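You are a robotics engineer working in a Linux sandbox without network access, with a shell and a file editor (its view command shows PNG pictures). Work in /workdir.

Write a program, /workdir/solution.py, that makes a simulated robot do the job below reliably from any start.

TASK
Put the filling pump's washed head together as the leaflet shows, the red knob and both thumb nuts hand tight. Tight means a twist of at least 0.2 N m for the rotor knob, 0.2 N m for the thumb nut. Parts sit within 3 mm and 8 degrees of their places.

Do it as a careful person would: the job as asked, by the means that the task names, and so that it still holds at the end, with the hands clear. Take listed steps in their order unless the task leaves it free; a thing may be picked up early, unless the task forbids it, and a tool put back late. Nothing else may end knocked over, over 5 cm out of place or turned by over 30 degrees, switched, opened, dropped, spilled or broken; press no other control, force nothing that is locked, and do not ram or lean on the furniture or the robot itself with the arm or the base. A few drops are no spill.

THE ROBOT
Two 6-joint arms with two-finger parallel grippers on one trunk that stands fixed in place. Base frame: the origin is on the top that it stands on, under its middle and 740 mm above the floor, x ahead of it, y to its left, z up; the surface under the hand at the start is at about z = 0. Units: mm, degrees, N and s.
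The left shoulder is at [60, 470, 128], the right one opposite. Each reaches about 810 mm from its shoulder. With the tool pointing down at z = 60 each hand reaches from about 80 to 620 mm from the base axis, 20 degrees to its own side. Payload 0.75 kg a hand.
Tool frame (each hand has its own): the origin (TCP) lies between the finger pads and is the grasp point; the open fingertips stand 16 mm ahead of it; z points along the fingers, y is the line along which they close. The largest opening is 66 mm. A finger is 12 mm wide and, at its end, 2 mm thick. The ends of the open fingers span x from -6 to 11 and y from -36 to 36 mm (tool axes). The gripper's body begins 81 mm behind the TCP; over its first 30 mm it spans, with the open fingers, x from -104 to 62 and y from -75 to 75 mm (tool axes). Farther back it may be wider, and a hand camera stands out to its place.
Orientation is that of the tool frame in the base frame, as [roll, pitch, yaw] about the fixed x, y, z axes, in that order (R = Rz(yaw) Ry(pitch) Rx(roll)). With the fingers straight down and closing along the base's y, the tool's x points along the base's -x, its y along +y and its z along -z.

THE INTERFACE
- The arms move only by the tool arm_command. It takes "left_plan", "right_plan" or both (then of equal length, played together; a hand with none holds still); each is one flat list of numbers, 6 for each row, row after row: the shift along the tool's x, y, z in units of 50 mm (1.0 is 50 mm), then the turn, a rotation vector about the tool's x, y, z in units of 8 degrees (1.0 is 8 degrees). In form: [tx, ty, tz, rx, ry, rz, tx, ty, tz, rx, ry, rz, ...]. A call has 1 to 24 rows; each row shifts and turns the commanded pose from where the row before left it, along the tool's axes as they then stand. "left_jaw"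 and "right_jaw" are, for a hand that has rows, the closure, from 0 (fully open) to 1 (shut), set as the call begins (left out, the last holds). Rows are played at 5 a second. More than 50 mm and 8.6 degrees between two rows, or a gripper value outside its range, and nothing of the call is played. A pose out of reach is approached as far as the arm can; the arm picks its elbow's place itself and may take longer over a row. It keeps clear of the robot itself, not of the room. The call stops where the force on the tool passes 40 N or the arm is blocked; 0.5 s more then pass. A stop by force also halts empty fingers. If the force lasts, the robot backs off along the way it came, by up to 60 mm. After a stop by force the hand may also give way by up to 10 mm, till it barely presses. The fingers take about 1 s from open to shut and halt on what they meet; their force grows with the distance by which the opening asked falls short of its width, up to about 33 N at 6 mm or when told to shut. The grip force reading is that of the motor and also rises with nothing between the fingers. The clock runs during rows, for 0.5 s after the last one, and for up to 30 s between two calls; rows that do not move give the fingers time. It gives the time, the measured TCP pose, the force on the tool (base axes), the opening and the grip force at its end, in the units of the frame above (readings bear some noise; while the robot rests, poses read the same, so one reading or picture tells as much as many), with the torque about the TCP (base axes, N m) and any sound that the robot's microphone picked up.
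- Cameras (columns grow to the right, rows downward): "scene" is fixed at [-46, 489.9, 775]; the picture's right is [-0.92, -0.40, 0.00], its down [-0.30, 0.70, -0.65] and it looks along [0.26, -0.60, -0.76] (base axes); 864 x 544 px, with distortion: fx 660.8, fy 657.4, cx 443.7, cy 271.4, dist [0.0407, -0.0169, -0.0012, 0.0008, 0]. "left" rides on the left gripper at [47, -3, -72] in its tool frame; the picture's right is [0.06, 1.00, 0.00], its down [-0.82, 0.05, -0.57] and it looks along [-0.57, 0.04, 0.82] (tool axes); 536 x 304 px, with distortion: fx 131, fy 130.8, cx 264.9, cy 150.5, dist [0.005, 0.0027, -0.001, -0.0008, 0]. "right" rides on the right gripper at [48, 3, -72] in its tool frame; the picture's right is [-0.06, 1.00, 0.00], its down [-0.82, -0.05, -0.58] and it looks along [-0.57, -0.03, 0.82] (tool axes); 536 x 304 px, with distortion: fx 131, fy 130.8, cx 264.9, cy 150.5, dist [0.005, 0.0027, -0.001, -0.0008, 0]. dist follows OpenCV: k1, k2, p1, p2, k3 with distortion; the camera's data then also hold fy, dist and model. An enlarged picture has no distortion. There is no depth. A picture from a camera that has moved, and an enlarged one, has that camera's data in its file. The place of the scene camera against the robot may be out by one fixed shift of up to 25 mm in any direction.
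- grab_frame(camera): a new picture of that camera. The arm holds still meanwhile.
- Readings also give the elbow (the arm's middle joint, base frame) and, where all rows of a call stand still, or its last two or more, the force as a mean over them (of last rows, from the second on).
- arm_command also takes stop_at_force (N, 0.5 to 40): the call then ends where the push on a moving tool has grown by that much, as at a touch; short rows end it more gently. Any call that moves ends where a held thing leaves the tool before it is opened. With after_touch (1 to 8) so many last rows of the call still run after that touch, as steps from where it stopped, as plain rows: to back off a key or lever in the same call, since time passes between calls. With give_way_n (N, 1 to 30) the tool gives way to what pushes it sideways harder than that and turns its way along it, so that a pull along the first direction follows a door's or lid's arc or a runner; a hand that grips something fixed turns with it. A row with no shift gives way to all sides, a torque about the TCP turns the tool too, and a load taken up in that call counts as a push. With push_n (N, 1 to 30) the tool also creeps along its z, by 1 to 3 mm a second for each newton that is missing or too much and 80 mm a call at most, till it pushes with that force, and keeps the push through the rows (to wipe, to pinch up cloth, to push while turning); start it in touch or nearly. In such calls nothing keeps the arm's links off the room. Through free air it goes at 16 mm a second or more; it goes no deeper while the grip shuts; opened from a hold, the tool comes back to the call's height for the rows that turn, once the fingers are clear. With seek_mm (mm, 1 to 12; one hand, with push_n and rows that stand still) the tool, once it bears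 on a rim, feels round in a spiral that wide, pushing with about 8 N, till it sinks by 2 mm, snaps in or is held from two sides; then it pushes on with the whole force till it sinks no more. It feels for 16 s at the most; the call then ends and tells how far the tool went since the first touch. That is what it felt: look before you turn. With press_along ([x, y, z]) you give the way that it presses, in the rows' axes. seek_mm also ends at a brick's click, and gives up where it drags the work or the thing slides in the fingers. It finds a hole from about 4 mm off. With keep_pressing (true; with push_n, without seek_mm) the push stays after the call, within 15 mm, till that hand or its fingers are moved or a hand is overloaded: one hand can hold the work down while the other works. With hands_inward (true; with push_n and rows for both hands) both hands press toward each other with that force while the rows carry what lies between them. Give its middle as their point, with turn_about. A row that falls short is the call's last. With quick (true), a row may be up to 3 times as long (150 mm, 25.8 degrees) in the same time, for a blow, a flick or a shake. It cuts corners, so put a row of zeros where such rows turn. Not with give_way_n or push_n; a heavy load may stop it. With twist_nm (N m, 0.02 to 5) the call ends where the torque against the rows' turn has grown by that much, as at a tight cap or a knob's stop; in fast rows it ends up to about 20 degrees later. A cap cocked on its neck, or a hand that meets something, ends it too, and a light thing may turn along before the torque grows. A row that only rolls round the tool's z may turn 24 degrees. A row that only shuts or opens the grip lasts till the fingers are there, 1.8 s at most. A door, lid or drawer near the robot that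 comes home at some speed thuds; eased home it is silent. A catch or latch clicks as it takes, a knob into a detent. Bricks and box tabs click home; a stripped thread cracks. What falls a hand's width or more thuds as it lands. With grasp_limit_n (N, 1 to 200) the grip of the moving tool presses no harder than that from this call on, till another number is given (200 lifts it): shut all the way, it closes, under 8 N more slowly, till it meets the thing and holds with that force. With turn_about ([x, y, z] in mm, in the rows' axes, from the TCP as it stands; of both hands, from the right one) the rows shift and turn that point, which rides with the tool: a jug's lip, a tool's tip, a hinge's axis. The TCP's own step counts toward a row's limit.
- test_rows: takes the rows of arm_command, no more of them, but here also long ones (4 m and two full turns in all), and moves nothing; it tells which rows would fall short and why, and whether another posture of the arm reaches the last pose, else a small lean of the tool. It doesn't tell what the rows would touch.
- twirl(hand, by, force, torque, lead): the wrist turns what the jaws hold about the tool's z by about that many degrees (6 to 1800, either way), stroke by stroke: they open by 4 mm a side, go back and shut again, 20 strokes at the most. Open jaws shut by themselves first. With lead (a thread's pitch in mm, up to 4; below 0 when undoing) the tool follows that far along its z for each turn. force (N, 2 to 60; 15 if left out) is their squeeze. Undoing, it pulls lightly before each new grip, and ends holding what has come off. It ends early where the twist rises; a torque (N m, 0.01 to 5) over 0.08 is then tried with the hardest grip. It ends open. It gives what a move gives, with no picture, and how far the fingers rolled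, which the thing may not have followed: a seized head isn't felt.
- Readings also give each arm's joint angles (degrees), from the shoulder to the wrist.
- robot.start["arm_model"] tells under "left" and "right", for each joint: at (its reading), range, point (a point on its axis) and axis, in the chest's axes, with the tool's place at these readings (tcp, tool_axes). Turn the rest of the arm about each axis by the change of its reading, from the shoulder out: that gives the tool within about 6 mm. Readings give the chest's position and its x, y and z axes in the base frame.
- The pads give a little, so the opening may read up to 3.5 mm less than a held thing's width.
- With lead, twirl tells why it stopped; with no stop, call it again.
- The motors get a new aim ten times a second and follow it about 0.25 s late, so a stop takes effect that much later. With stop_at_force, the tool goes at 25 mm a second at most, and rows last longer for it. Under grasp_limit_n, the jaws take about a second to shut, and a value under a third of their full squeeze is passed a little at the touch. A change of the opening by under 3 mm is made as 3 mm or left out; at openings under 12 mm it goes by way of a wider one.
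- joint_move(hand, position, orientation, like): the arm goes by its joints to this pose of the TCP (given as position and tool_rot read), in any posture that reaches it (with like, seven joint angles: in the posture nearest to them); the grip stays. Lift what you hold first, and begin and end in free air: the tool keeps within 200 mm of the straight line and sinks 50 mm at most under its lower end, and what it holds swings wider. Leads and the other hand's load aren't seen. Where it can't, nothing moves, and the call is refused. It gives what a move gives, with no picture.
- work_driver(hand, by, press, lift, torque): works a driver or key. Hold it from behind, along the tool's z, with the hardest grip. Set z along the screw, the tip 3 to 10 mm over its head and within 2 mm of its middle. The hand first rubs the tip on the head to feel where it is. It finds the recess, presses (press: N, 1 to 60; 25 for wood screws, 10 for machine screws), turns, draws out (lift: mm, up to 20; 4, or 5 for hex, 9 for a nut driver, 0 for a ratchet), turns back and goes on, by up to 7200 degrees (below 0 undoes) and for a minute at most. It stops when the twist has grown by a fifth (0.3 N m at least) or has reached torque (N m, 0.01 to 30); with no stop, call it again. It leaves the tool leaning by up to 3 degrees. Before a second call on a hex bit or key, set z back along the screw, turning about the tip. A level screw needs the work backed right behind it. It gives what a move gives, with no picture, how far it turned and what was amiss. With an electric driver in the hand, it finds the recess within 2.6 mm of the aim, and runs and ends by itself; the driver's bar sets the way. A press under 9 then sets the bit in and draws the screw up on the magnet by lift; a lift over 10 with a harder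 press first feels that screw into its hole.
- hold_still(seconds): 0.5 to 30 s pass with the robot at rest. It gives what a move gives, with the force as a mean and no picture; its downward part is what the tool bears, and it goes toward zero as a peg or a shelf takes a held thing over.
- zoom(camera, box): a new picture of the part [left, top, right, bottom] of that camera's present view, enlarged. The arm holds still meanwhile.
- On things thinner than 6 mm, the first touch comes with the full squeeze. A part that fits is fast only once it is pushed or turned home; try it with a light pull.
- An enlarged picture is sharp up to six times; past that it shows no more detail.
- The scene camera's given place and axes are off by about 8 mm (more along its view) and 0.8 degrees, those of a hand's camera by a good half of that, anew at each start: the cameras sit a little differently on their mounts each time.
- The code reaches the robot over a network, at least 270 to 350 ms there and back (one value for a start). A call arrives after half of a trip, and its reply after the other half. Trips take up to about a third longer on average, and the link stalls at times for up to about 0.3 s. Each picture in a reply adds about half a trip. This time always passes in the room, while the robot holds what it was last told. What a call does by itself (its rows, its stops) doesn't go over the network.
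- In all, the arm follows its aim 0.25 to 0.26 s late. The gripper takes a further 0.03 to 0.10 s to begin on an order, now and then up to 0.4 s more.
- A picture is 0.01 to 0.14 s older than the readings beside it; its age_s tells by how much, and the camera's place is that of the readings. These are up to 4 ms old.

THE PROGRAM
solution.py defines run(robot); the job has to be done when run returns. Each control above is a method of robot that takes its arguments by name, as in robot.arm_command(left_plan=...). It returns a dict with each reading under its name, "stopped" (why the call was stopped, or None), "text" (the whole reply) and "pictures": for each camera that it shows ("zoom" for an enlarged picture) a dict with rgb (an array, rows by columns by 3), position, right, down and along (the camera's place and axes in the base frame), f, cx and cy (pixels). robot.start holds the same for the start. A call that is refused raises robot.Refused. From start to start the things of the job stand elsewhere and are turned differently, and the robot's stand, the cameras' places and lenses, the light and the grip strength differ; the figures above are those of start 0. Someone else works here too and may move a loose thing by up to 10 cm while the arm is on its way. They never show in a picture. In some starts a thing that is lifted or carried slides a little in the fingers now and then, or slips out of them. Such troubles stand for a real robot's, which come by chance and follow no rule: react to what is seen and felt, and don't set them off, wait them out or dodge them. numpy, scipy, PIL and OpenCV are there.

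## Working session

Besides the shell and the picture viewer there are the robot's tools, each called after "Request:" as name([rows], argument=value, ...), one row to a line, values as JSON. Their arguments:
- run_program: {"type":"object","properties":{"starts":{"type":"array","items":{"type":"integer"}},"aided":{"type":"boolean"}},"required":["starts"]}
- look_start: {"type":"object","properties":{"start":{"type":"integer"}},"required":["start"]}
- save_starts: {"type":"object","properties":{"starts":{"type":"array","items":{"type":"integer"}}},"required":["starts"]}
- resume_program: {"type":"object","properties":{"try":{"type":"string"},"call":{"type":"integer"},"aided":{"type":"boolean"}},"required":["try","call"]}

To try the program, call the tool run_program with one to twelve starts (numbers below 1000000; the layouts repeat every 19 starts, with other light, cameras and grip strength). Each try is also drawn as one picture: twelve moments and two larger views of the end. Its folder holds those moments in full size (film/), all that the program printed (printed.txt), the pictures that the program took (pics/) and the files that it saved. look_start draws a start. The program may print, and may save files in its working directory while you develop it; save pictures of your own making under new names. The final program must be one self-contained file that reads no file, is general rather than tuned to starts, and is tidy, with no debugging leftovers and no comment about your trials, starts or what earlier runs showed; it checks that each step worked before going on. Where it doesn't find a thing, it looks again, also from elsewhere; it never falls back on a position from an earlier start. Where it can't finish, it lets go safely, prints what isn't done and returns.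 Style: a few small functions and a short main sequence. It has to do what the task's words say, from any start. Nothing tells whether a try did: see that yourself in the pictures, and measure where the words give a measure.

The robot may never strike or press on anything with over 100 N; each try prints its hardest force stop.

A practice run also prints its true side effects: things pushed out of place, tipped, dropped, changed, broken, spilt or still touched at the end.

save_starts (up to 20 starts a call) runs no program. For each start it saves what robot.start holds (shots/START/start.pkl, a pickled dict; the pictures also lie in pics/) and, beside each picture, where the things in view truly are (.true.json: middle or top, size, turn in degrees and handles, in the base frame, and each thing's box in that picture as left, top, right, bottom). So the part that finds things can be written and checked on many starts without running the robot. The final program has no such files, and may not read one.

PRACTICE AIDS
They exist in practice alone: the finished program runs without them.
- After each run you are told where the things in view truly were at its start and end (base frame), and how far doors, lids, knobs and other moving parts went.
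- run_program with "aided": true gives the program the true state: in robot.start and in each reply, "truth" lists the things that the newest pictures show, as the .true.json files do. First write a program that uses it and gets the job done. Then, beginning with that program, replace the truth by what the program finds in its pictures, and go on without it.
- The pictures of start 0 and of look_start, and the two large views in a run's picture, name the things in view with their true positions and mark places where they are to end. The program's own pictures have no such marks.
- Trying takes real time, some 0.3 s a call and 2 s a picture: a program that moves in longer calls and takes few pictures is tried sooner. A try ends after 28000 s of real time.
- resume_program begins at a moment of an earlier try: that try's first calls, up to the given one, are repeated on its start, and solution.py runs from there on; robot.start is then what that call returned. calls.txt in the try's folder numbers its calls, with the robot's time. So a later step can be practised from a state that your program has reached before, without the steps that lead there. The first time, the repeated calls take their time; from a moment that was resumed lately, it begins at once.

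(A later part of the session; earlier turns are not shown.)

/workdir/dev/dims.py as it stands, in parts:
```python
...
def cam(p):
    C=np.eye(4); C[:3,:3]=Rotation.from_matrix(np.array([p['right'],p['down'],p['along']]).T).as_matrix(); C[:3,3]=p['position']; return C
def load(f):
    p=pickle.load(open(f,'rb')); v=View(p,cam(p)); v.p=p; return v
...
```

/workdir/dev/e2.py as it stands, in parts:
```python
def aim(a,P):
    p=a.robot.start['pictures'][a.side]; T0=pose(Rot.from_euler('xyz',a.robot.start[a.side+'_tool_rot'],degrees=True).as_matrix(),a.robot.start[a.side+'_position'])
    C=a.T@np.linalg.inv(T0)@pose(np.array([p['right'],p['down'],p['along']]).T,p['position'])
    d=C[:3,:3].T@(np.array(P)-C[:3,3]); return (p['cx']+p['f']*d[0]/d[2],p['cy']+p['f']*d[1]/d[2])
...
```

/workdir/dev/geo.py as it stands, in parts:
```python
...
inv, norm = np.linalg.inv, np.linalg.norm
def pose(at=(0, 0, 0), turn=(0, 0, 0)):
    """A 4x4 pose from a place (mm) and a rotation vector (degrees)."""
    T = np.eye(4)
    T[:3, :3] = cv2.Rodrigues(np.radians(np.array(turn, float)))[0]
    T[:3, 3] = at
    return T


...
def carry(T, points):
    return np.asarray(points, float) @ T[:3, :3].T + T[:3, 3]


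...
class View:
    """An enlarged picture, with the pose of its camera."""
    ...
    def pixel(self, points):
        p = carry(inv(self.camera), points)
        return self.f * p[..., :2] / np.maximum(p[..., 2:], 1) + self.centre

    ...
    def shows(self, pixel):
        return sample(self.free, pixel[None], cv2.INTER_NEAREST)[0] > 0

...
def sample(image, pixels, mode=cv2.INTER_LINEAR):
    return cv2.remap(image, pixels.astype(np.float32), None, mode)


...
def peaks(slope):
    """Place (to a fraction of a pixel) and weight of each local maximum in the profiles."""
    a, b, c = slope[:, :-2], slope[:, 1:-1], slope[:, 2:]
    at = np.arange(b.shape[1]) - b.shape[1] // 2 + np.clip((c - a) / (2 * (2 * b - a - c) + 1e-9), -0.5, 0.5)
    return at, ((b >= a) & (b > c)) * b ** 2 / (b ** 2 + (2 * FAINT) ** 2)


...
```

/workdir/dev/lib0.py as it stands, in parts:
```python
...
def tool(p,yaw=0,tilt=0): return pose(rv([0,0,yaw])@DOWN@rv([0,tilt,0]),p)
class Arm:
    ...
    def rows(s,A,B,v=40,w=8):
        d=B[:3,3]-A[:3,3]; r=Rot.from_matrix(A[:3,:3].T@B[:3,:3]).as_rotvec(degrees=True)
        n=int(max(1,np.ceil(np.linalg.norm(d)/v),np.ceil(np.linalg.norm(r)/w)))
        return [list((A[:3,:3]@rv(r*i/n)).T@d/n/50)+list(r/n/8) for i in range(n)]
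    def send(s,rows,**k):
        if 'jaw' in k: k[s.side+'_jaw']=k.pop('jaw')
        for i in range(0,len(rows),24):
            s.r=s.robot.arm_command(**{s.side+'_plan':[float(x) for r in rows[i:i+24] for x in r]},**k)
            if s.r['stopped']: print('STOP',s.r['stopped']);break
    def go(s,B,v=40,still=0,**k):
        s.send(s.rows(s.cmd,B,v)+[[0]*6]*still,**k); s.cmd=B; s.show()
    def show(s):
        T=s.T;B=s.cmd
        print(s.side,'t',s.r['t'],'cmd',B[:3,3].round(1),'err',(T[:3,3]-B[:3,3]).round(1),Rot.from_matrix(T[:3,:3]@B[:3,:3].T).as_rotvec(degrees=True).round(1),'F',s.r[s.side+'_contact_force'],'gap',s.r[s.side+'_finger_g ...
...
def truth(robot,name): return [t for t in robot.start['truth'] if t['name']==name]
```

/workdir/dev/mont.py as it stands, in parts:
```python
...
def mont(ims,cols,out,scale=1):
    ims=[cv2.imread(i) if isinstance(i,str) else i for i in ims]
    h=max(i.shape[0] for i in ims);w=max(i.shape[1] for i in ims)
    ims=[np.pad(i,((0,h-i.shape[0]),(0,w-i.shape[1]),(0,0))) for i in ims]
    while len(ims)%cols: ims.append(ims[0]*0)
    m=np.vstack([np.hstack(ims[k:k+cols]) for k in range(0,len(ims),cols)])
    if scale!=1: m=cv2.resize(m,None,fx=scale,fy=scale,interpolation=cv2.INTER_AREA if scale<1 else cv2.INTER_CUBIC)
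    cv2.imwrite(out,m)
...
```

```bash
cd /workdir; cat dev/dims.py; cat dev/lib0.py; cat dev/e2.py; cat dev/mont.py
```

```text
import sys,pickle,glob,time; sys.path.insert(0,'/workdir/dev')
import geo
from geo import *
from mont import mont
from scipy.optimize import least_squares
def cam(p):
    C=np.eye(4); C[:3,:3]=Rotation.from_matrix(np.array([p['right'],p['down'],p['along']]).T).as_matrix(); C[:3,3]=p['position']; return C
def load(f):
    p=pickle.load(open(f,'rb')); v=View(p,cam(p)); v.p=p; return v
def draw(v,model,X,bl=(),s=1,img=None):
    im=cv2.resize(v.rgb[:,:,::-1],None,fx=s,fy=s,interpolation=cv2.INTER_CUBIC) if img is None else img
    P,uv,n=v.contour(model,X,bl)
    for u in uv: cv2.circle(im,tuple((((u+.5)*s-.5)*16).astype(int).tolist()),12,(0,255,255),-1,cv2.LINE_AA,4)
    return im
PINS=[(1,0),(0,1),(-1,0),(0,-1)]
D={}
D['pump rotor']=(dict(h=12,H=39,pr=3,pc=19,sq=6.4,b=1),lambda d:[(0,d['h'],disc(27),box(d['sq'],d['sq']))]+[(d['h'],d['H'],disc(d['pr'],d['pc']*x,d['pc']*y,d['b'])) for x,y in PINS],['H'])
D['rotor disc']=(dict(h=9,c=4.5,pr=3.5,pc=19),lambda d:[(0,d['h'],disc(27),disc(d['c']),*[disc(d['pr'],d['pc']*x,d['pc']*y) for x,y in PINS])],[])
D['pump roller']=(dict(h=20,c=3.4,b=1),lambda d:[(0,d['h'],disc(8.5),disc(d['c'],bevel=d['b']))],[])
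D['rotor knob']=(dict(R=12.5,h=5,hr=8,c=4.2,H=20),lambda d:[(0,d['h'],disc(d['hr']),disc(d['c'])),(d['h'],d['H'],disc(d['R']),disc(d['c']))],['R'])
D['thumb nut']=(dict(R=12.5,h=5,hr=8,c=4.2,H=14),lambda d:[(0,d['h'],disc(d['hr']),disc(d['c'])),(d['h'],d['H'],disc(d['R']),disc(d['c']))],['R'])
D['tube track']=(dict(H=45.5,f=-10,bk=46,r=6,R=30.5,s=49,sy=6,sr=4.6,tw=10,tb=67.5,t0=10,t1=42,W=62),lambda d:[(0,d['H'],box(d['W'],(d['bk']-d['f'])/2,d['r'],0,(d['bk']+d['f'])/2),disc(d['R']),disc(d['sr'],d['s'],d['sy']),disc(d['sr'],-d['s'],d['sy'])),(d['t0'],d['t1'],box(d['tw'],(d['tb']-d['bk'])/2,1,0,(d['tb']+d['bk'])/2))],['W'])
D['pump cover']=(dict(H=4.5,f=-36,bk=46,r=8,R=16.5,s=49,sy=6,sr=4.8,tw=17.5,ta=26.5,tb=39.5,t1=24,W=62),lambda d:[(0,d['H'],box(d['W'],(d['bk']-d['f'])/2,d['r'],0,(d['bk']+d['f'])/2),disc(d['R']),disc(d['sr'],d['s'],d['sy']),disc(d['sr'],-d['s'],d['sy'])),(d['H'],d['t1'],box(d['tw'],(d['tb']-d['ta'])/2,1.5,0,(d['tb']+d['ta'])/2))],['W'])
D['filling pump']=(dict(z=60,fr=14,fz=62,sq=6,sz=97,tr=4,tz=115,s=49,sy=6,sr=4,H=124,b=1),lambda d:[(d['z'],d['fz'],disc(d['fr'])),(d['fz'],d['sz'],box(d['sq'],d['sq'])),(d['sz'],d['tz'],disc(d['tr'],bevel=d['b']))]+[(d['z'],d['H'],disc(d['sr'],k*d['s'],d['sy'],d['b'])) for k in (1,-1)],['H','s'])
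OFF={'tube track':29,'pump cover':5,'filling pump':-12}
def guesses(t):
    n=t['name']; h=t['size'][2]
    base=pose(t['centre'],(0,0,t['yaw']))@pose((0,-OFF.get(n,0),-h/2))
    if t['tilt']<2: return [base]
    if t['tilt']>80: return [pose(t['centre'],(0,0,a))@pose(turn=(90,0,0))@pose((0,0,-h/2)) for a in range(0,360,15)]
    return [moved(base,turn=t['tilt']*np.array([np.cos(a),np.sin(a),0]),about=np.array(t['centre'])) for a in np.arange(8)*np.pi/4]
def truth_of(s,name):
    import json
    return [t for t in json.load(open(f'/workdir/shots/{s}/pics/000_scene.true.json'))['things'] if t['name']==name]
def gather(name,model):
    k=name.split()[1]; out=[]
    for f in sorted(glob.glob(f'/workdir/runs/005_*/{k}*.pkl')+glob.glob(f'/workdir/runs/00[45]_*/s_{k}.pkl')):
        if '005_start18' in f and k in('nut','roller','knob'): continue
        s=int(f.split('start')[1].split('/')[0]); v=load(f); ts=truth_of(s,name)
        b=f.split('/')[-1]; t=ts[1] if b.startswith(k+'1_') else ts[0]
        if not b.startswith('s_'): v.free&=(cv2.erode((v.rgb.max(2)>55).astype(np.uint8),np.ones((7,7)))|(cv2.morphologyEx((v.rgb.max(2)<55).astype(np.uint8),cv2.MORPH_OPEN,np.ones((45,45)))==0).astype(np.uint8)) if k not in('track','cover') else 1
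        X,sc=match(v,model,guesses(t),25,grain=0.7 if k not in('track','cover','pump') else 1.0)[0]
        out.append([v,X,sc,f,t])
    return out
def fitdims(name,rounds=3):
    d,mk,fixed=D[name]; d=dict(d); keys=[k for k in d if k not in fixed]
    obs=gather(name,Model(mk(d)))
    for it in range(rounds):
        counts=[]
        geo.COUNT=lambda n:(counts.append(n),n)[1]; m=Model(mk(d))
        def frozen(dd):
            c=iter(counts); geo.COUNT=lambda n:next(c); return Model(mk(dd))
        ms=[frozen({**d,k:d[k]+0.002}) for k in keys]; geo.COUNT=lambda n:n
        Hs=np.eye(len(keys))*0.5; g=np.zeros(len(keys))
        for o in obs:
            v=o[0]; o[1],o[2]=refine(v,m,o[1],slack=(20,20),reach=(6,4,3))
        cut=np.median([o[2] for o in obs])*0.75
        for v,X,sc,f,t in obs:
            if sc<cut: continue
            P,uv,n=v.contour(m,X); idx=v.index; eye=carry(inv(X),v.camera[:3,3])
            at,w=peaks(v.profiles(uv,n,9)); sg=[4,3,2,1.5,1.2,1][min(it,5)]; w=w*np.exp(-.5*(at/sg)**2); b=w.argmax(1); r=at[np.arange(len(b)),b]; w=w.max(1)
            Jx=np.stack([((v.pixel(carry(moved(X,e[:3],e[3:]),P))-uv)*n).sum(1)/.01 for e in np.eye(6)*.01],1)
            Jd=np.stack([((v.pixel(carry(X,mm.edges(eye)[idx,:3]))-uv)*n).sum(1)/.002 if len(mm.rims)==len(m.rims) else 0*r for mm in ms],1)
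            Jd=np.where(np.abs(Jd)>60,0,Jd)
            A=(Jx.T*w)@Jx+np.eye(6)*.01; B=(Jx.T*w)@Jd
            Hs+=(Jd.T*w)@Jd-B.T@np.linalg.solve(A,B); g+=(Jd.T*w)@r-B.T@np.linalg.solve(A,(Jx.T*w)@r)
        st=np.linalg.solve(Hs,g)
        for k,x in zip(keys,st): d[k]+=x
    print(name,{k:round(float(x),2) for k,x in d.items()},'scores',np.round([o[2] for o in obs],2).tolist())
    return d,obs,Model(mk(d))
if __name__=='__main__':
    name=[n for n in D if n.endswith(sys.argv[1])][0]
    d,obs,m=fitdims(name,8)
    sel=obs[:2]+obs[2::max(1,len(obs)//7)][:7]
    ims=[draw(o[0],m,o[1]) for o in sel]
    mont([cv2.resize(i,(536,337),interpolation=cv2.INTER_AREA) if i.shape[0]>400 else i for i in ims],3,f'/tmp/d_{sys.argv[1]}.png')
    pickle.dump([(o[3],o[1],o[2],o[4]) for o in obs],open(f'/tmp/obs_{sys.argv[1]}.pkl','wb'))
import numpy as np, cv2, pickle, time
from scipy.spatial.transform import Rotation as Rot
DOWN=np.diag([-1.,1,-1])
def pose(R=np.eye(3),p=(0,0,0)):
    T=np.eye(4);T[:3,:3]=R;T[:3,3]=p;return T
def rv(v): return Rot.from_rotvec(np.radians(v)).as_matrix()
def tool(p,yaw=0,tilt=0): return pose(rv([0,0,yaw])@DOWN@rv([0,tilt,0]),p)
class Arm:
    def __init__(s,robot,side):
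        s.robot,s.side=robot,side; s.r=robot.start; s.log=[]; s.cmd=s.T; s.n=0
    @property
    def T(s): return pose(Rot.from_euler('xyz',s.r[s.side+'_tool_rot'],degrees=True).as_matrix(),s.r[s.side+'_position'])
    def rows(s,A,B,v=40,w=8):
        d=B[:3,3]-A[:3,3]; r=Rot.from_matrix(A[:3,:3].T@B[:3,:3]).as_rotvec(degrees=True)
        n=int(max(1,np.ceil(np.linalg.norm(d)/v),np.ceil(np.linalg.norm(r)/w)))
        return [list((A[:3,:3]@rv(r*i/n)).T@d/n/50)+list(r/n/8) for i in range(n)]
    def send(s,rows,**k):
        if 'jaw' in k: k[s.side+'_jaw']=k.pop('jaw')
        for i in range(0,len(rows),24):
            s.r=s.robot.arm_command(**{s.side+'_plan':[float(x) for r in rows[i:i+24] for x in r]},**k)
            if s.r['stopped']: print('STOP',s.r['stopped']);break
    def go(s,B,v=40,still=0,**k):
        s.send(s.rows(s.cmd,B,v)+[[0]*6]*still,**k); s.cmd=B; s.show()
    def show(s):
        T=s.T;B=s.cmd
        print(s.side,'t',s.r['t'],'cmd',B[:3,3].round(1),'err',(T[:3,3]-B[:3,3]).round(1),Rot.from_matrix(T[:3,:3]@B[:3,:3].T).as_rotvec(degrees=True).round(1),'F',s.r[s.side+'_contact_force'],'gap',s.r[s.side+'_finger_gap'],s.r[s.side+'_joint angles'])
    def pic(s,name,zoom=None,c=(268,152),cam=None):
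        cam=cam or s.side
        if zoom:
            w,h=(536,304) if cam!='scene' else (864,544)
            w/=2*zoom;h/=2*zoom
            r=s.robot.zoom(camera=cam,box=[int(c[0]-w),int(c[1]-h),int(c[0]+w),int(c[1]+h)]);p=r['pictures']['zoom']
        else:
            r=s.robot.grab_frame(camera=cam);p=r['pictures'][cam]
        p=dict(p,T=s.T,cmd=s.cmd,gap=s.r[s.side+'_finger_gap'],truth=r.get('truth'))
        pickle.dump(p,open(name+'.pkl','wb'))
        cv2.imwrite(name+'.png',p['rgb'][:,:,::-1]); return p
def truth(robot,name): return [t for t in robot.start['truth'] if t['name']==name]
def aim(a,P):
    p=a.robot.start['pictures'][a.side]; T0=pose(Rot.from_euler('xyz',a.robot.start[a.side+'_tool_rot'],degrees=True).as_matrix(),a.robot.start[a.side+'_position'])
    C=a.T@np.linalg.inv(T0)@pose(np.array([p['right'],p['down'],p['along']]).T,p['position'])
    d=C[:3,:3].T@(np.array(P)-C[:3,3]); return (p['cx']+p['f']*d[0]/d[2],p['cy']+p['f']*d[1]/d[2])
def spic(a,name,P,z):
    p=a.robot.start['pictures']['scene']; d=np.array(P)-p['position']
    u=(p['cx']+p['f']*(d@p['right'])/(d@p['along']),p['cy']+p['f']*(d@p['down'])/(d@p['along']))
    u=(np.clip(u[0],432/z+1,863-432/z),np.clip(u[1],272/z+1,543-272/z))
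    a.pic(name,z,u,'scene')
def run(robot):
    t0=time.time(); print('begin',t0)
    L,R=Arm(robot,'left'),Arm(robot,'right')
    pump=truth(robot,'filling pump')[0]; c=np.array(pump['centre']); 
    def view(a,P,top,yaw,name,zooms,tilt=0,up=True):
        T=tool((P[0],P[1],top),yaw,tilt); T[:3,3]+=T[:3,0]*8
        if up:
            a.go(pose(a.cmd[:3,:3],(a.cmd[0,3],a.cmd[1,3],max(a.cmd[2,3],top,110))))
            a.go(pose(T[:3,:3],(T[0,3],T[1,3],a.cmd[2,3])))
        a.go(T)
        for z in zooms:
            u=aim(a,P); a.pic(f'{name}_{z}',z,(u[0],max(u[1],153/z)))
    L.go(tool((250,400,220)))
    spic(L,'s_pump',c+[0,0,10],4)
    R.go(tool((R.cmd[0,3],R.cmd[1,3],270))); R.go(tool((200,-200,200)))
    for j,n in ((0,'open'),(0.5,'half'),(0.8,'q')):
        R.go(R.cmd,jaw=j,still=4); R.pic('fr_'+n,3,(266,150)); R.pic('fr1_'+n,1.01)
    R.go(R.cmd,jaw=0.4)
    for yaw in (0,45,90,135):
        R.go(tool((200,-200,120),yaw)); spic(R,f'side{yaw}',(200,-200,190),2.6)
    R.go(tool((200,-200,120),45),jaw=0)
    for n in ('tube track','pump cover'):
        t=truth(robot,n)[0]; p=np.array(t['centre'])
        for yaw in (0,90): view(R,p,t['foot_top_z'][1]+40,yaw,n.split()[1]+str(yaw),[1.8])
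    R.go(tool((R.cmd[0,3],R.cmd[1,3],190),90))
    a=np.radians(pump['yaw']); sh=c+12*np.array([-np.sin(a),np.cos(a),0])+[0,0,30]
    for yaw in (-60,-15,30,75,120,165):
        view(R,sh,165,yaw,f'pump{yaw}',[2.5],up=yaw==-60)
    R.go(tool((200,-300,230),60))
    for n,zs in (('pump rotor',[3]),('rotor disc',[3.5]),('rotor knob',[5]),('thumb nut',[5]),('pump roller',[5])):
        for i,t in enumerate(truth(robot,n)[:2]):
            p=np.array(t['centre']); view(L,p,t['foot_top_z'][1]+28,0,n.split()[1]+str(i),zs)
            if i==0: view(L,p,t['foot_top_z'][1]+28,-40,n.split()[1]+'t',zs,tilt=-25,up=False)
    L.go(tool((L.cmd[0,3],L.cmd[1,3],200))); 
    for j,n in ((0,'open'),(0.5,'half'),(0.8,'q')):
        L.go(L.cmd,jaw=j,still=4); L.pic('fl_'+n,3,(266,150))
    print('end',time.time(),time.time()-t0)
import sys,cv2,numpy as np
def mont(ims,cols,out,scale=1):
    ims=[cv2.imread(i) if isinstance(i,str) else i for i in ims]
    h=max(i.shape[0] for i in ims);w=max(i.shape[1] for i in ims)
    ims=[np.pad(i,((0,h-i.shape[0]),(0,w-i.shape[1]),(0,0))) for i in ims]
    while len(ims)%cols: ims.append(ims[0]*0)
    m=np.vstack([np.hstack(ims[k:k+cols]) for k in range(0,len(ims),cols)])
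    if scale!=1: m=cv2.resize(m,None,fx=scale,fy=scale,interpolation=cv2.INTER_AREA if scale<1 else cv2.INTER_CUBIC)
    cv2.imwrite(out,m)
if __name__=='__main__': mont(sys.argv[3:],int(sys.argv[1]),sys.argv[2])
```

View /workdir/start0/pics/000_scene.png

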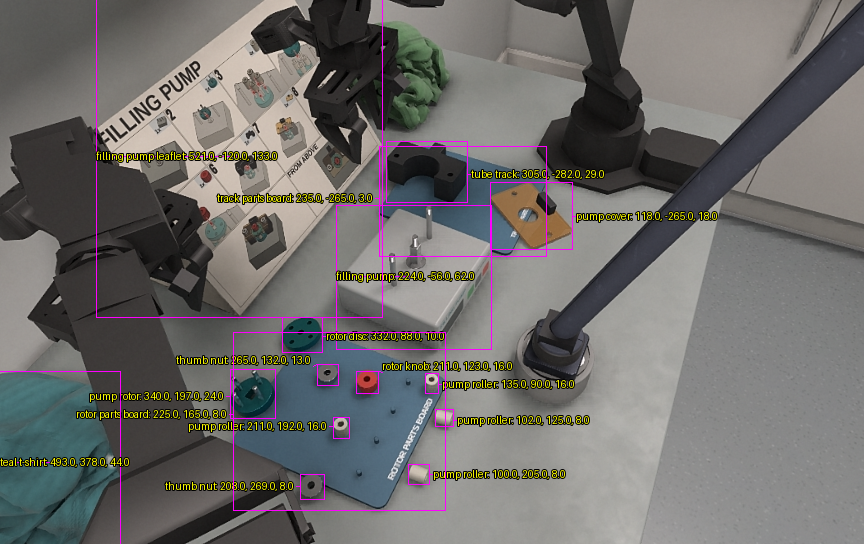

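```bash
cd /workdir; ls runs runs/005_start2; python3 dev/mont.py 3 /tmp/m.png runs/005_start2/fr_open_3.png runs/005_start2/fr_open.png runs/005_start2/fr_half.png runs/005_start2/fr_q.png runs/005_start2/fr1_open.png runs/005_start2/fr1_half.png runs/005_start2/fr1_q.png 2>/dev/null || python3 dev/mont.py 3 /tmp/m.png runs/005_start2/fr_open.png runs/005_start2/fr_half.png runs/005_start2/fr_q.png runs/005_start2/fr1_open.png runs/005_start2/fr1_half.png runs/005_start2/fr1_q.png runs/005_start2/pump30_2.5.png runs/005_start2/rotor0_3.png runs/005_start2/nut0_5.png
```

```text
runs:
002_start0
003_start8
004_start18
004_start2
005_start14
005_start15
005_start18
005_start2
005_start4
005_start8

runs/005_start2:
calls.txt
cover0_1.8.pkl
cover0_1.8.png
cover90_1.8.pkl
cover90_1.8.png
disc0_3.5.pkl
disc0_3.5.png
disct_3.5.pkl
disct_3.5.png
film
film.png
fl_half.pkl
fl_half.png
fl_open.pkl
fl_open.png
fl_q.pkl
fl_q.png
fr1_half.pkl
fr1_half.png
fr1_open.pkl
fr1_open.png
fr1_q.pkl
fr1_q.png
fr_half.pkl
fr_half.png
fr_open.pkl
fr_open.png
fr_q.pkl
fr_q.png
knob0_5.pkl
knob0_5.png
knobt_5.pkl
knobt_5.png
nut0_5.pkl
nut0_5.png
nut1_5.pkl
nut1_5.png
nutt_5.pkl
nutt_5.png
pics
printed.txt
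pump-15_2.5.pkl
pump-15_2.5.png
pump-60_2.5.pkl
pump-60_2.5.png
pump120_2.5.pkl
pump120_2.5.png
pump165_2.5.pkl
pump165_2.5.png
pump30_2.5.pkl
pump30_2.5.png
pump75_2.5.pkl
pump75_2.5.png
roller0_5.pkl
roller0_5.png
roller1_5.pkl
roller1_5.png
rollert_5.pkl
rollert_5.png
rotor0_3.pkl
rotor0_3.png
rotort_3.pkl
rotort_3.png
s_pump.pkl
s_pump.png
side0.pkl
side0.png
side135.pkl
side135.png
side45.pkl
side45.png
side90.pkl
side90.png
solution.py
track0_1.8.pkl
track0_1.8.png
track90_1.8.pkl
track90_1.8.png
```

View /tmp/m.png

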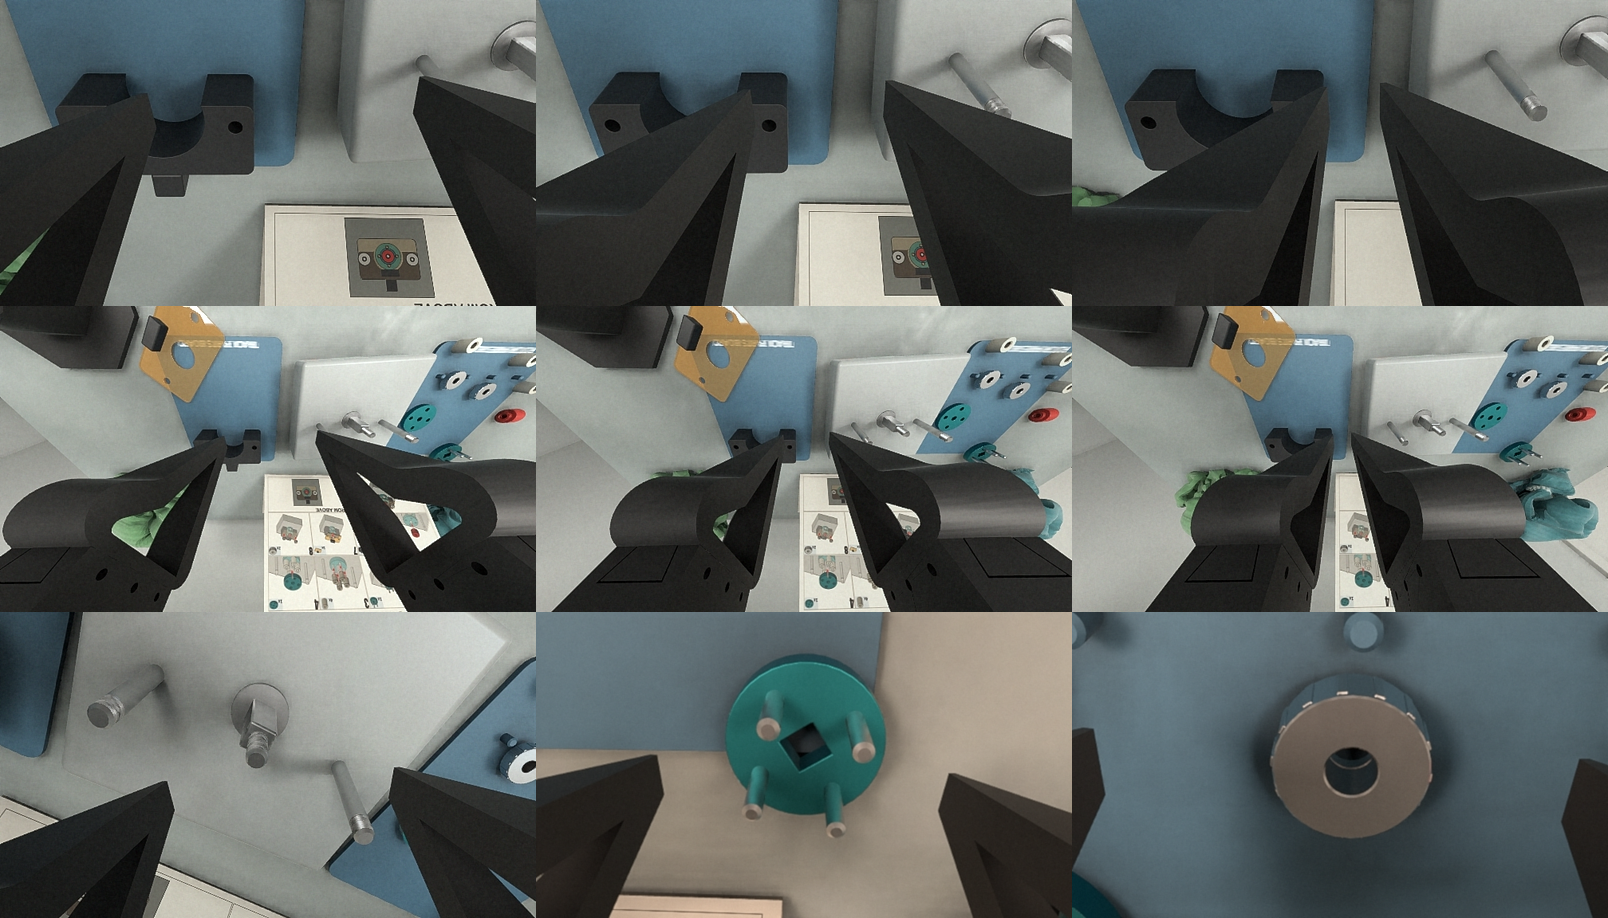

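```bash
cd /workdir; cat > /tmp/r.py <<'E'
import json,numpy as np,pickle
for s in range(19):
    th=json.load(open(f'shots/{s}/pics/000_scene.true.json'))['things']
    p=[t for t in th if t['name']=='filling pump'][0]; a=np.radians(p['yaw']); R=np.array([[np.cos(a),-np.sin(a)],[np.sin(a),np.cos(a)]])
    sh=np.array(p['centre'][:2])+R@[0,12]
    pts=[sh,sh+R@[50,6],sh+R@[-50,6]]
    print(s,p['centre'],p['yaw'],[(int(np.hypot(*(q-[60,470]))),int(np.hypot(*(q-[60,-470])))) for q in pts])
st=pickle.load(open('shots/3/start.pkl','rb')); print(st['arm_model']['left']); print(st['left_position'],st['left_tool_rot'],st['left_joint angles'], st['chest position'], st['chest axes'])
print(json.load(open('shots/3/pics/000_scene.true.json'))['things'][:3])
E
python3 /tmp/r.py; sed -n 1,12p runs/005_start2/calls.txt | cut -c1-300
```

```text
0 [224.0, -56.0, 62.0] -94.0 [(555, 449), (604, 404), (512, 498)]
1 [171.0, 41.0, 62.0] 98.0 [(441, 518), (391, 564), (491, 469)]
2 [221.0, -60.0, 62.0] -86.0 [(556, 445), (606, 404), (510, 493)]
3 [230.0, -52.0, 62.0] -94.0 [(553, 455), (602, 410), (510, 504)]
4 [225.0, -50.0, 62.0] -90.0 [(549, 455), (598, 412), (504, 504)]
5 [225.0, -50.0, 62.0] -90.0 [(549, 455), (598, 412), (504, 504)]
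6 [225.0, 0.0, 62.0] -90.0 [(502, 502), (551, 458), (458, 551)]
7 [225.0, -50.0, 62.0] -90.0 [(549, 455), (598, 412), (504, 504)]
8 [340.0, 4.0, 62.0] -6.0 [(534, 561), (561, 588), (500, 548)]
9 [171.0, -37.0, 62.0] -89.0 [(521, 450), (571, 404), (474, 500)]
10 [275.0, -50.0, 62.0] -90.0 [(567, 477), (615, 437), (524, 524)]
11 [225.0, -50.0, 62.0] -90.0 [(549, 455), (598, 412), (504, 504)]
12 [224.0, -51.0, 62.0] -85.0 [(548, 455), (598, 414), (502, 502)]
13 [198.0, -44.0, 62.0] 87.0 [(528, 444), (479, 492), (575, 394)]
14 [226.0, -55.0, 62.0] -85.0 [(553, 452), (603, 412), (506, 499)]
15 [189.0, -55.0, 62.0] 98.0 [(539, 429), (489, 473), (588, 381)]
16 [228.0, -45.0, 62.0] -88.0 [(545, 461), (594, 419), (499, 510)]
17 [352.0, -51.0, 62.0] 167.0 [(606, 499), (579, 477), (644, 515)]
18 [183.0, 2.0, 62.0] -173.0 [(495, 476), (497, 454), (510, 492)]
{'at': [37.26, -7.09, 0.0, 89.76, -0.07, 98.17, 37.1], 'range': [[-175.0, 175.0], [-104.0, 70.0], [0.0, 0.0], [2.0, 178.0], [-175.0, 175.0], [-105.0, 126.0], [-175.0, 175.0]], 'point': [[60.0, 470.0, -48.0], [60.0, 470.0, 0.0], [60.0, 470.0, 0.0], [77.5, 456.7, 305.1], [235.4, 336.6, 330.6], [314.3, 276.5, 343.4], [313.2, 277.5, 238.7]], 'axis': [[0.0, 0.0, -1.0], [0.6055, 0.7959, 0.0], [0.0, 0.0, 0.0], [0.6055, 0.7959, 0.0], [-0.7893, 0.6005, -0.1277], [0.6054, 0.796, 0.0011], [0.0109, -0.0097, 0.9999]], 'slides': [False, False, False, False, False, False, False], 'tcp': [312.3, 278.4, 143.7], 'tool_axes': [[-0.9999, 0.0018, 0.0101], [0.0019, 1.0, 0.0097], [-0.0101, 0.0097, -0.9999]]}
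[312.2, 278.5, 271.7] [179.4, -0.6, 179.9] [37.3, -7.1, 0.0, 89.8, -0.1, 98.2, 37.1] [-0.1, 0.1, 128.0] [[1.0, 0.0, 0.0], [0.0, 1.0, 0.0], [0.0, 0.0, 1.0]]
[{'name': 'filling pump', 'centre': [230.0, -52.0, 62.0], 'size': [170.0, 160.0, 124.0], 'yaw': -94.0, 'tilt': 0, 'foot_top_z': [0.0, 124.0], 'box': [400, 208, 567, 354]}, {'name': 'pump rotor', 'centre': [273.0, 255.0, 26.0], 'size': [54.0, 54.0, 39.0], 'yaw': 83.0, 'tilt': 0, 'foot_top_z': [6.0, 45.0], 'box': [259, 363, 304, 411]}, {'name': 'pump roller', 'centre': [135.0, 247.0, 16.0], 'size': [17.0, 17.0, 20.0], 'yaw': -14.0, 'tilt': 0, 'foot_top_z': [6.0, 26.0], 'box': [344, 449, 360, 470]}]
1 1.5 s arm_command
2 1.8 s zoom
3 3.2 s arm_command
4 5.7 s arm_command
5 7.5 s arm_command
6 7.8 s zoom
7 8.2 s zoom
8 10.6 s arm_command
9 10.9 s zoom
10 11.4 s zoom
11 13.8 s arm_command
12 14.1 s zoom
```

```bash
cd /workdir; python3 - <<'E'
import cv2,sys
sys.path.insert(0,'dev')
from mont import mont
ims=[cv2.imread(f'runs/005_start{s}/{n}.png') for s,n in ((4,'fl_open'),(4,'fl_half'),(8,'fl_half'),(8,'fl_q'))]
import numpy as np
ims=[(255*np.clip(i/160.,0,1)**0.7).astype(np.uint8) for i in ims]
mont(ims,2,'/tmp/m.png',1.5)
E
```

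```text
(no output)
```

View /tmp/m.png

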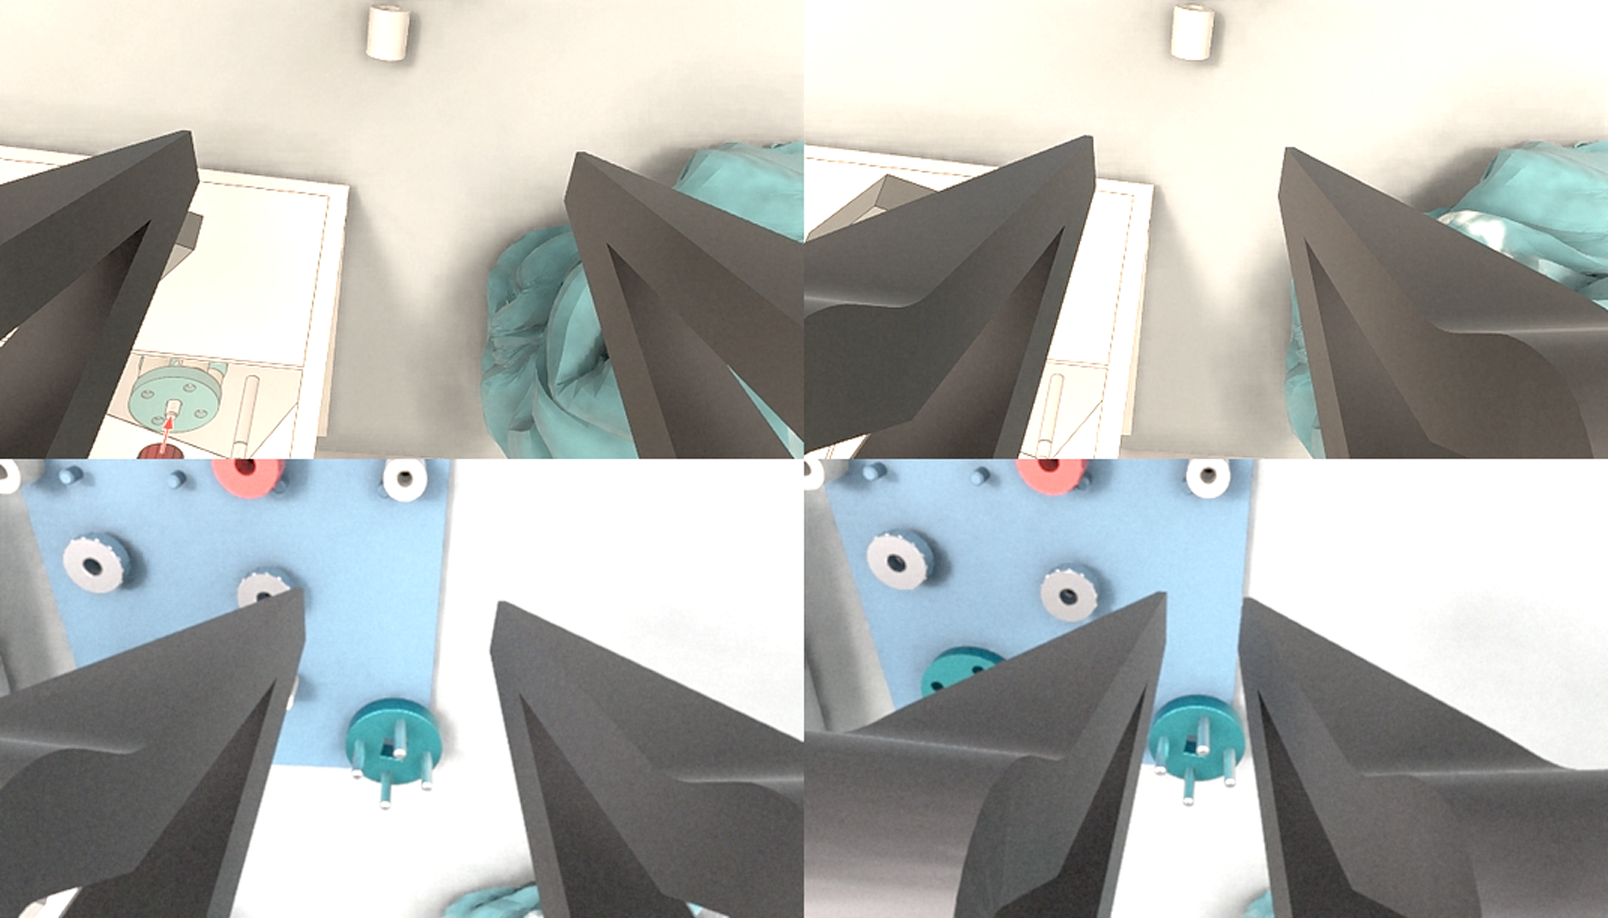

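```bash
cd /workdir; cat > dev/fing.py <<'E'
from dims import *
obs=[]
for s in (2,4,8,14,15,18):
  for a in 'lr':
    vs=[]
    for n in ('open','half','q'):
        p=pickle.load(open(f'/workdir/runs/005_start{s}/f{a}_{n}.pkl','rb')); v=View(p,inv(p['T'])@cam(p)); v.gap=p['gap']; vs.append(v)
    obs.append(vs)
# A outer tip, A inner tip, B inner tip, outer far, lower far
g0=np.array([8,1.5,0, -1,0, 16, 22,-20, -10,3,-20.]) 
def segs(g,gap,k):
    h=gap/2
    Ao=[g[0],h+g[1],16]; Ai=[g[0],h+g[2],16]; B=[g[3],h+g[4],16]; O=[g[5],h+g[6],-20]; Lw=[g[8],h+g[9],-20]
    P=np.array([O,Ao,Ai,B,Lw])*[1,k,1]
    t=np.linspace(.05,.95,24)[:,None]; t2=np.linspace(.15,.85,8)[:,None]; t3=np.array([[.4],[.6]])
    pts=np.vstack([P[0]+(P[1]-P[0])*t,P[1]+(P[2]-P[1])*t3,P[2]+(P[3]-P[2])*t2,P[3]+(P[4]-P[3])*t])
    d=np.vstack([np.tile(P[1]-P[0],(24,1)),np.tile([0,-k,0],(2,1)),np.tile(P[3]-P[2],(8,1)),np.tile(P[4]-P[3],(24,1))])
    return pts,d/norm(d,axis=1)[:,None]*k
def proj(v,g,m):
    X=pose(m[:3],m[3:]); out=[];N=[]
    for k in (1,-1):
        P,d=segs(g,v.gap,k); uv=v.pixel(carry(X,P)); al=v.pixel(carry(X,P+d*.1))-uv
        out.append(uv);N.append(al[:,::-1]*[1,-1]/norm(al,axis=1)[:,None])
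    return np.vstack(out),np.vstack(N)
g=g0.copy(); M=np.zeros((len(obs),6))
for it,reach in enumerate((45,35,25,15,10,6,4,3)):
    tg=[]
    for i,vs in enumerate(obs):
        for v in vs:
            uv,n=proj(v,g,M[i]); s=np.arange(-reach-1,reach+2)
            L=sample(v.tone.sum(2),uv[:,None]+s[None,:,None]*n[:,None]); sl=(L[:,2:]-L[:,:-2])
            sl=np.maximum(sl*SG,0) if 'SG' in globals() else None
            if sl is None:
                SG=np.sign((L[:,-1]-L[:,0]).mean()); sl=np.maximum((L[:,2:]-L[:,:-2])*SG,0)
            at,w=peaks(sl); w=(w>0)*sl[:,1:-1]; b=w.argmax(1); r=np.arange(len(b))
            ok=(w[r,b]>0.35)&v.shows(uv)
            tg.append((i,v,uv+n*at[r,b][:,None],n,ok))
    def res(x):
        gg=x[:11];MM=x[11:].reshape(-1,6)
        return np.concatenate([((proj(v,gg,MM[i])[0]-q)*n).sum(1)[ok] for i,v,q,n,ok in tg]+[(MM/[2.7,2.7,2.7,.3,.3,.3]).ravel(),(gg-g0)*.02])
    r=least_squares(res,np.r_[g,M.ravel()],loss='soft_l1',f_scale=max(reach/8,.7),max_nfev=6)
    g=r.x[:11];M=r.x[11:].reshape(-1,6); print(it,g.round(2),np.median(np.abs(r.fun)).round(2))
print(M.round(1)); print([v.gap for v in obs[0]])
ims=[]
for i in (0,3,5):
  for v in obs[i]:
    im=v.rgb[:,:,::-1].copy()
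    for u in proj(v,g,M[i])[0]: cv2.circle(im,tuple(np.round(u).astype(int).tolist()),1,(0,255,255),-1)
    ims.append(im)
mont(ims,3,'/tmp/m.png')
E
cd dev; time python3 fing.py
```

```text
0 [  8.06   3.66  -0.22  -1.26  -0.31  13.27  23.78 -20.   -15.26   4.05
 -20.  ] 1.07
1 [  7.65   1.99  -0.08  -2.02  -0.17  14.23  18.78 -20.   -16.33   4.09
 -20.  ] 0.68
2 [  7.67   1.57   0.03  -2.13  -0.07  14.14  18.93 -20.   -16.21   3.99
 -20.  ] 0.54
3 [  7.66   1.59   0.    -2.25  -0.07  14.26  18.59 -20.   -15.85   3.82
 -20.  ] 0.42
4 [  7.67   1.63  -0.02  -2.21  -0.09  14.36  18.37 -20.   -15.49   3.65
 -20.  ] 0.34
5 [  7.75   1.62  -0.04  -2.12  -0.1   14.47  18.28 -20.   -15.33   3.59
 -20.  ] 0.3
6 [  7.77   1.62  -0.05  -2.12  -0.1   14.5   18.25 -20.   -15.32   3.59
 -20.  ] 0.28
7 [  7.78   1.59  -0.05  -2.12  -0.1   14.5   18.25 -20.   -15.31   3.59
 -20.  ] 0.28
[[ 4.  -2.  -4.  -0.4  0.   0. ]
 [ 0.5  3.4  1.3 -0.4 -0.1 -0.5]
 [-6.2 -2.6  4.6  0.5  0.1  0.5]
 [ 0.3 -0.4 -1.2  0.1  0.3  0.8]
 [-3.7  0.7  3.8 -0.1  0.   0.3]
 [ 4.1  6.7 -5.1 -1.1 -0.1 -0.3]
 [ 6.3 -2.1 -4.9 -0.3 -0.1 -0.2]
 [ 0.7 -4.5  5.6  0.1 -0.  -0.2]
 [-0.1 -0.7 -2.1  0.1 -0.4  0.2]
 [ 0.3 -0.6 10.6 -0.1  0.1 -0. ]
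 [-3.2 -1.7  3.6  0.1 -0.3  0.2]
 [-3.1  0.7 -3.6 -0.3  0.4 -0.7]]
[65.9, 33.0, 13.1]
real	0m27.684s
user	0m31.468s
sys	0m0.196s
```

View /tmp/m.png

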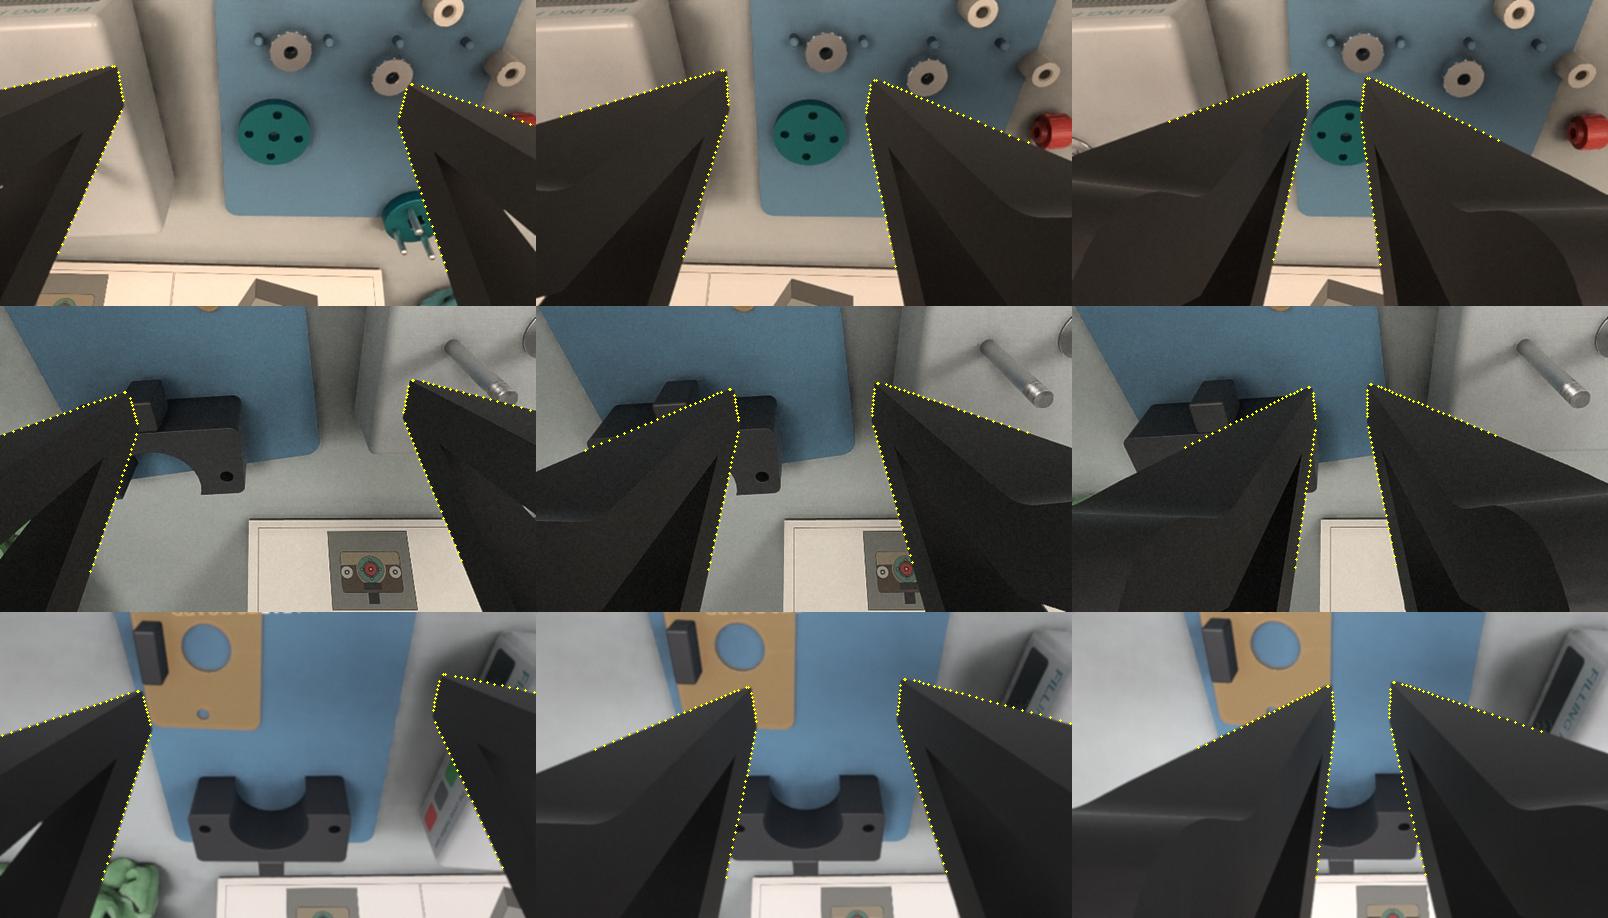

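```bash
cd /workdir
cat > dev/kin.py <<'E'
UPPER, FORE, HAND = 305.9, 300.0, 199.7


def about(axis, angle):
    return pose(turn=np.eye(3)[axis] * angle)


def forward(shoulder, q):
    """The tool's pose at these joint angles (waist, shoulder, elbow, forearm roll, wrist pitch, wrist roll)."""
    T = pose(shoulder) @ about(2, q[0]) @ about(1, q[1]) @ pose((0, 0, UPPER)) @ about(1, q[2]) @ pose((0, 0, FORE))
    return T @ about(2, q[3]) @ about(1, q[4]) @ about(2, q[5]) @ pose((0, 0, HAND))


def joints(shoulder, T):
    """The joint angles for a pose of the tool, elbow up; the elbow is straight where it is out of reach."""
    x, y, z = T[:3, 3] - HAND * T[:3, 2] - shoulder
    elbow = np.arccos(min((x * x + y * y + z * z - UPPER ** 2 - FORE ** 2) / (2 * UPPER * FORE), 1))
    lift = np.arctan2(np.hypot(x, y), z) - np.arctan2(FORE * np.sin(elbow), UPPER + FORE * np.cos(elbow))
    q = np.degrees([np.arctan2(y, x), lift, elbow])
    W = (about(2, q[0]) @ about(1, q[1] + q[2])).T @ T
    return np.r_[q, np.degrees([np.arctan2(W[1, 2], W[0, 2]), np.arccos(W[2, 2]), np.arctan2(W[2, 1], -W[2, 0])])]
E
cat > dev/e3.py <<'E'
def run(robot):
    out=[]
    L,R=Arm(robot,'left'),Arm(robot,'right')
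    sh=np.array([60,-470,128.]); rng=np.random.default_rng(1)
    def step(q,tag,**k):
        B=forward(sh,q); R.send(R.rows(R.cmd,B),**k); R.cmd=B
        out.append((tag,R.r['t'],np.array(q),joints(sh,R.T),R.r['right_joint angles'],R.r['right_contact_force'],R.r['right_torque']))
    L.go(tool((250,400,220)))
    for k,P in enumerate(((240,-50,190),(200,-250,110))):
        R.go(tool((P[0],P[1],230),30)); R.go(tool(P,30)); q0=joints(sh,R.cmd)
        for a in np.r_[np.arange(0,2.6,.4),np.arange(2,-2.6,-.4),np.arange(-2,2.6,.4)]:
            step(q0+a*np.array([1,-1,1,1,1,1]),f'sweep{k}')
        for i in range(24):
            step(q0+rng.uniform(-2.2,2.2,6),f'rand{k}')
            if i%8==7:
                for j in range(2):
                    R.r=robot.hold_still(seconds=2); out.append((f'hold{k}',R.r['t'],out[-1][2],joints(sh,R.T),R.r['right_joint angles'],R.r['right_contact_force'],R.r['right_torque']))
    pickle.dump(out,open('out.pkl','wb'))
    pump=truth(robot,'filling pump')[0]; c=np.array(pump['centre']); a=np.radians(pump['yaw']); S=c+12*np.array([-np.sin(a),np.cos(a),0])+[0,0,30]
    R.go(tool((200,-250,200),60))
    for j,n in ((0.8,'q'),(0,'open')):
        R.go(R.cmd,jaw=j,still=5); R.pic('fr_'+n,3,(266,150))
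    def pic(name):
        u=aim(R,S); R.pic(name,2.2,(np.clip(u[0],130,400),max(u[1],70)))
    R.go(tool((S[0],S[1],200),-80)); R.go(tool((S[0],S[1],165),-80))
    for yaw in range(-80,225,43):
        R.send(R.rows(R.cmd,tool((S[0],S[1],165),yaw),w=20)); R.cmd=tool((S[0],S[1],165),yaw); pic(f'roll{yaw}')
    R.go(tool((S[0],S[1],165),60))
    for i,(d,yaw,tilt) in enumerate((((0,0,40),60,0),((0,0,20),60,0),((0,0,0),60,0),((0,0,-15),60,0),((0,0,0),60,0),((0,0,20),60,0),((20,0,0),60,0),((0,0,0),60,0),((-20,0,0),60,0),((0,0,0),60,0),((0,25,0),60,0),((0,0,0),60,0),((0,-40,0),60,0),((0,0,0),60,0),((0,0,0),60,25),((0,0,0),60,-25),((0,0,0),150,-25),((0,0,0),150,25),((0,0,0),-30,25),((0,0,0),-30,-25))):
        R.go(tool(np.array([S[0],S[1],165])+d,yaw,tilt)); pic(f'pos{i:02}')
E
python3 - <<'E'
import re
g=open('/workdir/dev/geo.py').read()
head='''import numpy as np, cv2
def pose_(at=(0,0,0),turn=(0,0,0)):
    T=np.eye(4);T[:3,:3]=cv2.Rodrigues(np.radians(np.array(turn,float)))[0];T[:3,3]=at;return T
'''
k=open('/workdir/dev/kin.py').read().replace('pose(','pose_(')
e2=open('/workdir/dev/e2.py').read().split('def run')[0]
lib=open('/workdir/dev/lib0.py').read().replace("s.cmd=B; s.show()","s.cmd=B")
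open('/workdir/solution.py','w').write(head+k+lib+e2+open('/workdir/dev/e3.py').read())
E
python3 - <<'E'
import sys,pickle; sys.path.insert(0,'/workdir')
from solution import *
st=pickle.load(open('/workdir/shots/0/start.pkl','rb'))
for s,y in (('left',470),('right',-470)):
    T=pose(Rot.from_euler('xyz',st[s+'_tool_rot'],degrees=True).as_matrix(),st[s+'_position']); q=joints(np.array([60,y,128.]),T); print(q.round(2),st[s+'_joint angles'],np.abs(forward((60,y,128),q)-T).max())
E
```

```text
[-3.759e+01  5.940e+00  7.655e+01  9.000e-02  9.821e+01 -3.748e+01] [37.6, -5.2, 0.0, 87.7, -0.1, 98.3, 37.5] 5.684341886080802e-14
[6.1740e+01 4.0100e+01 2.8940e+01 1.0000e-02 1.1199e+02 6.1440e+01] [61.7, 28.8, 0.0, 40.3, 0.1, 111.9, 61.5] 5.684341886080802e-14
```

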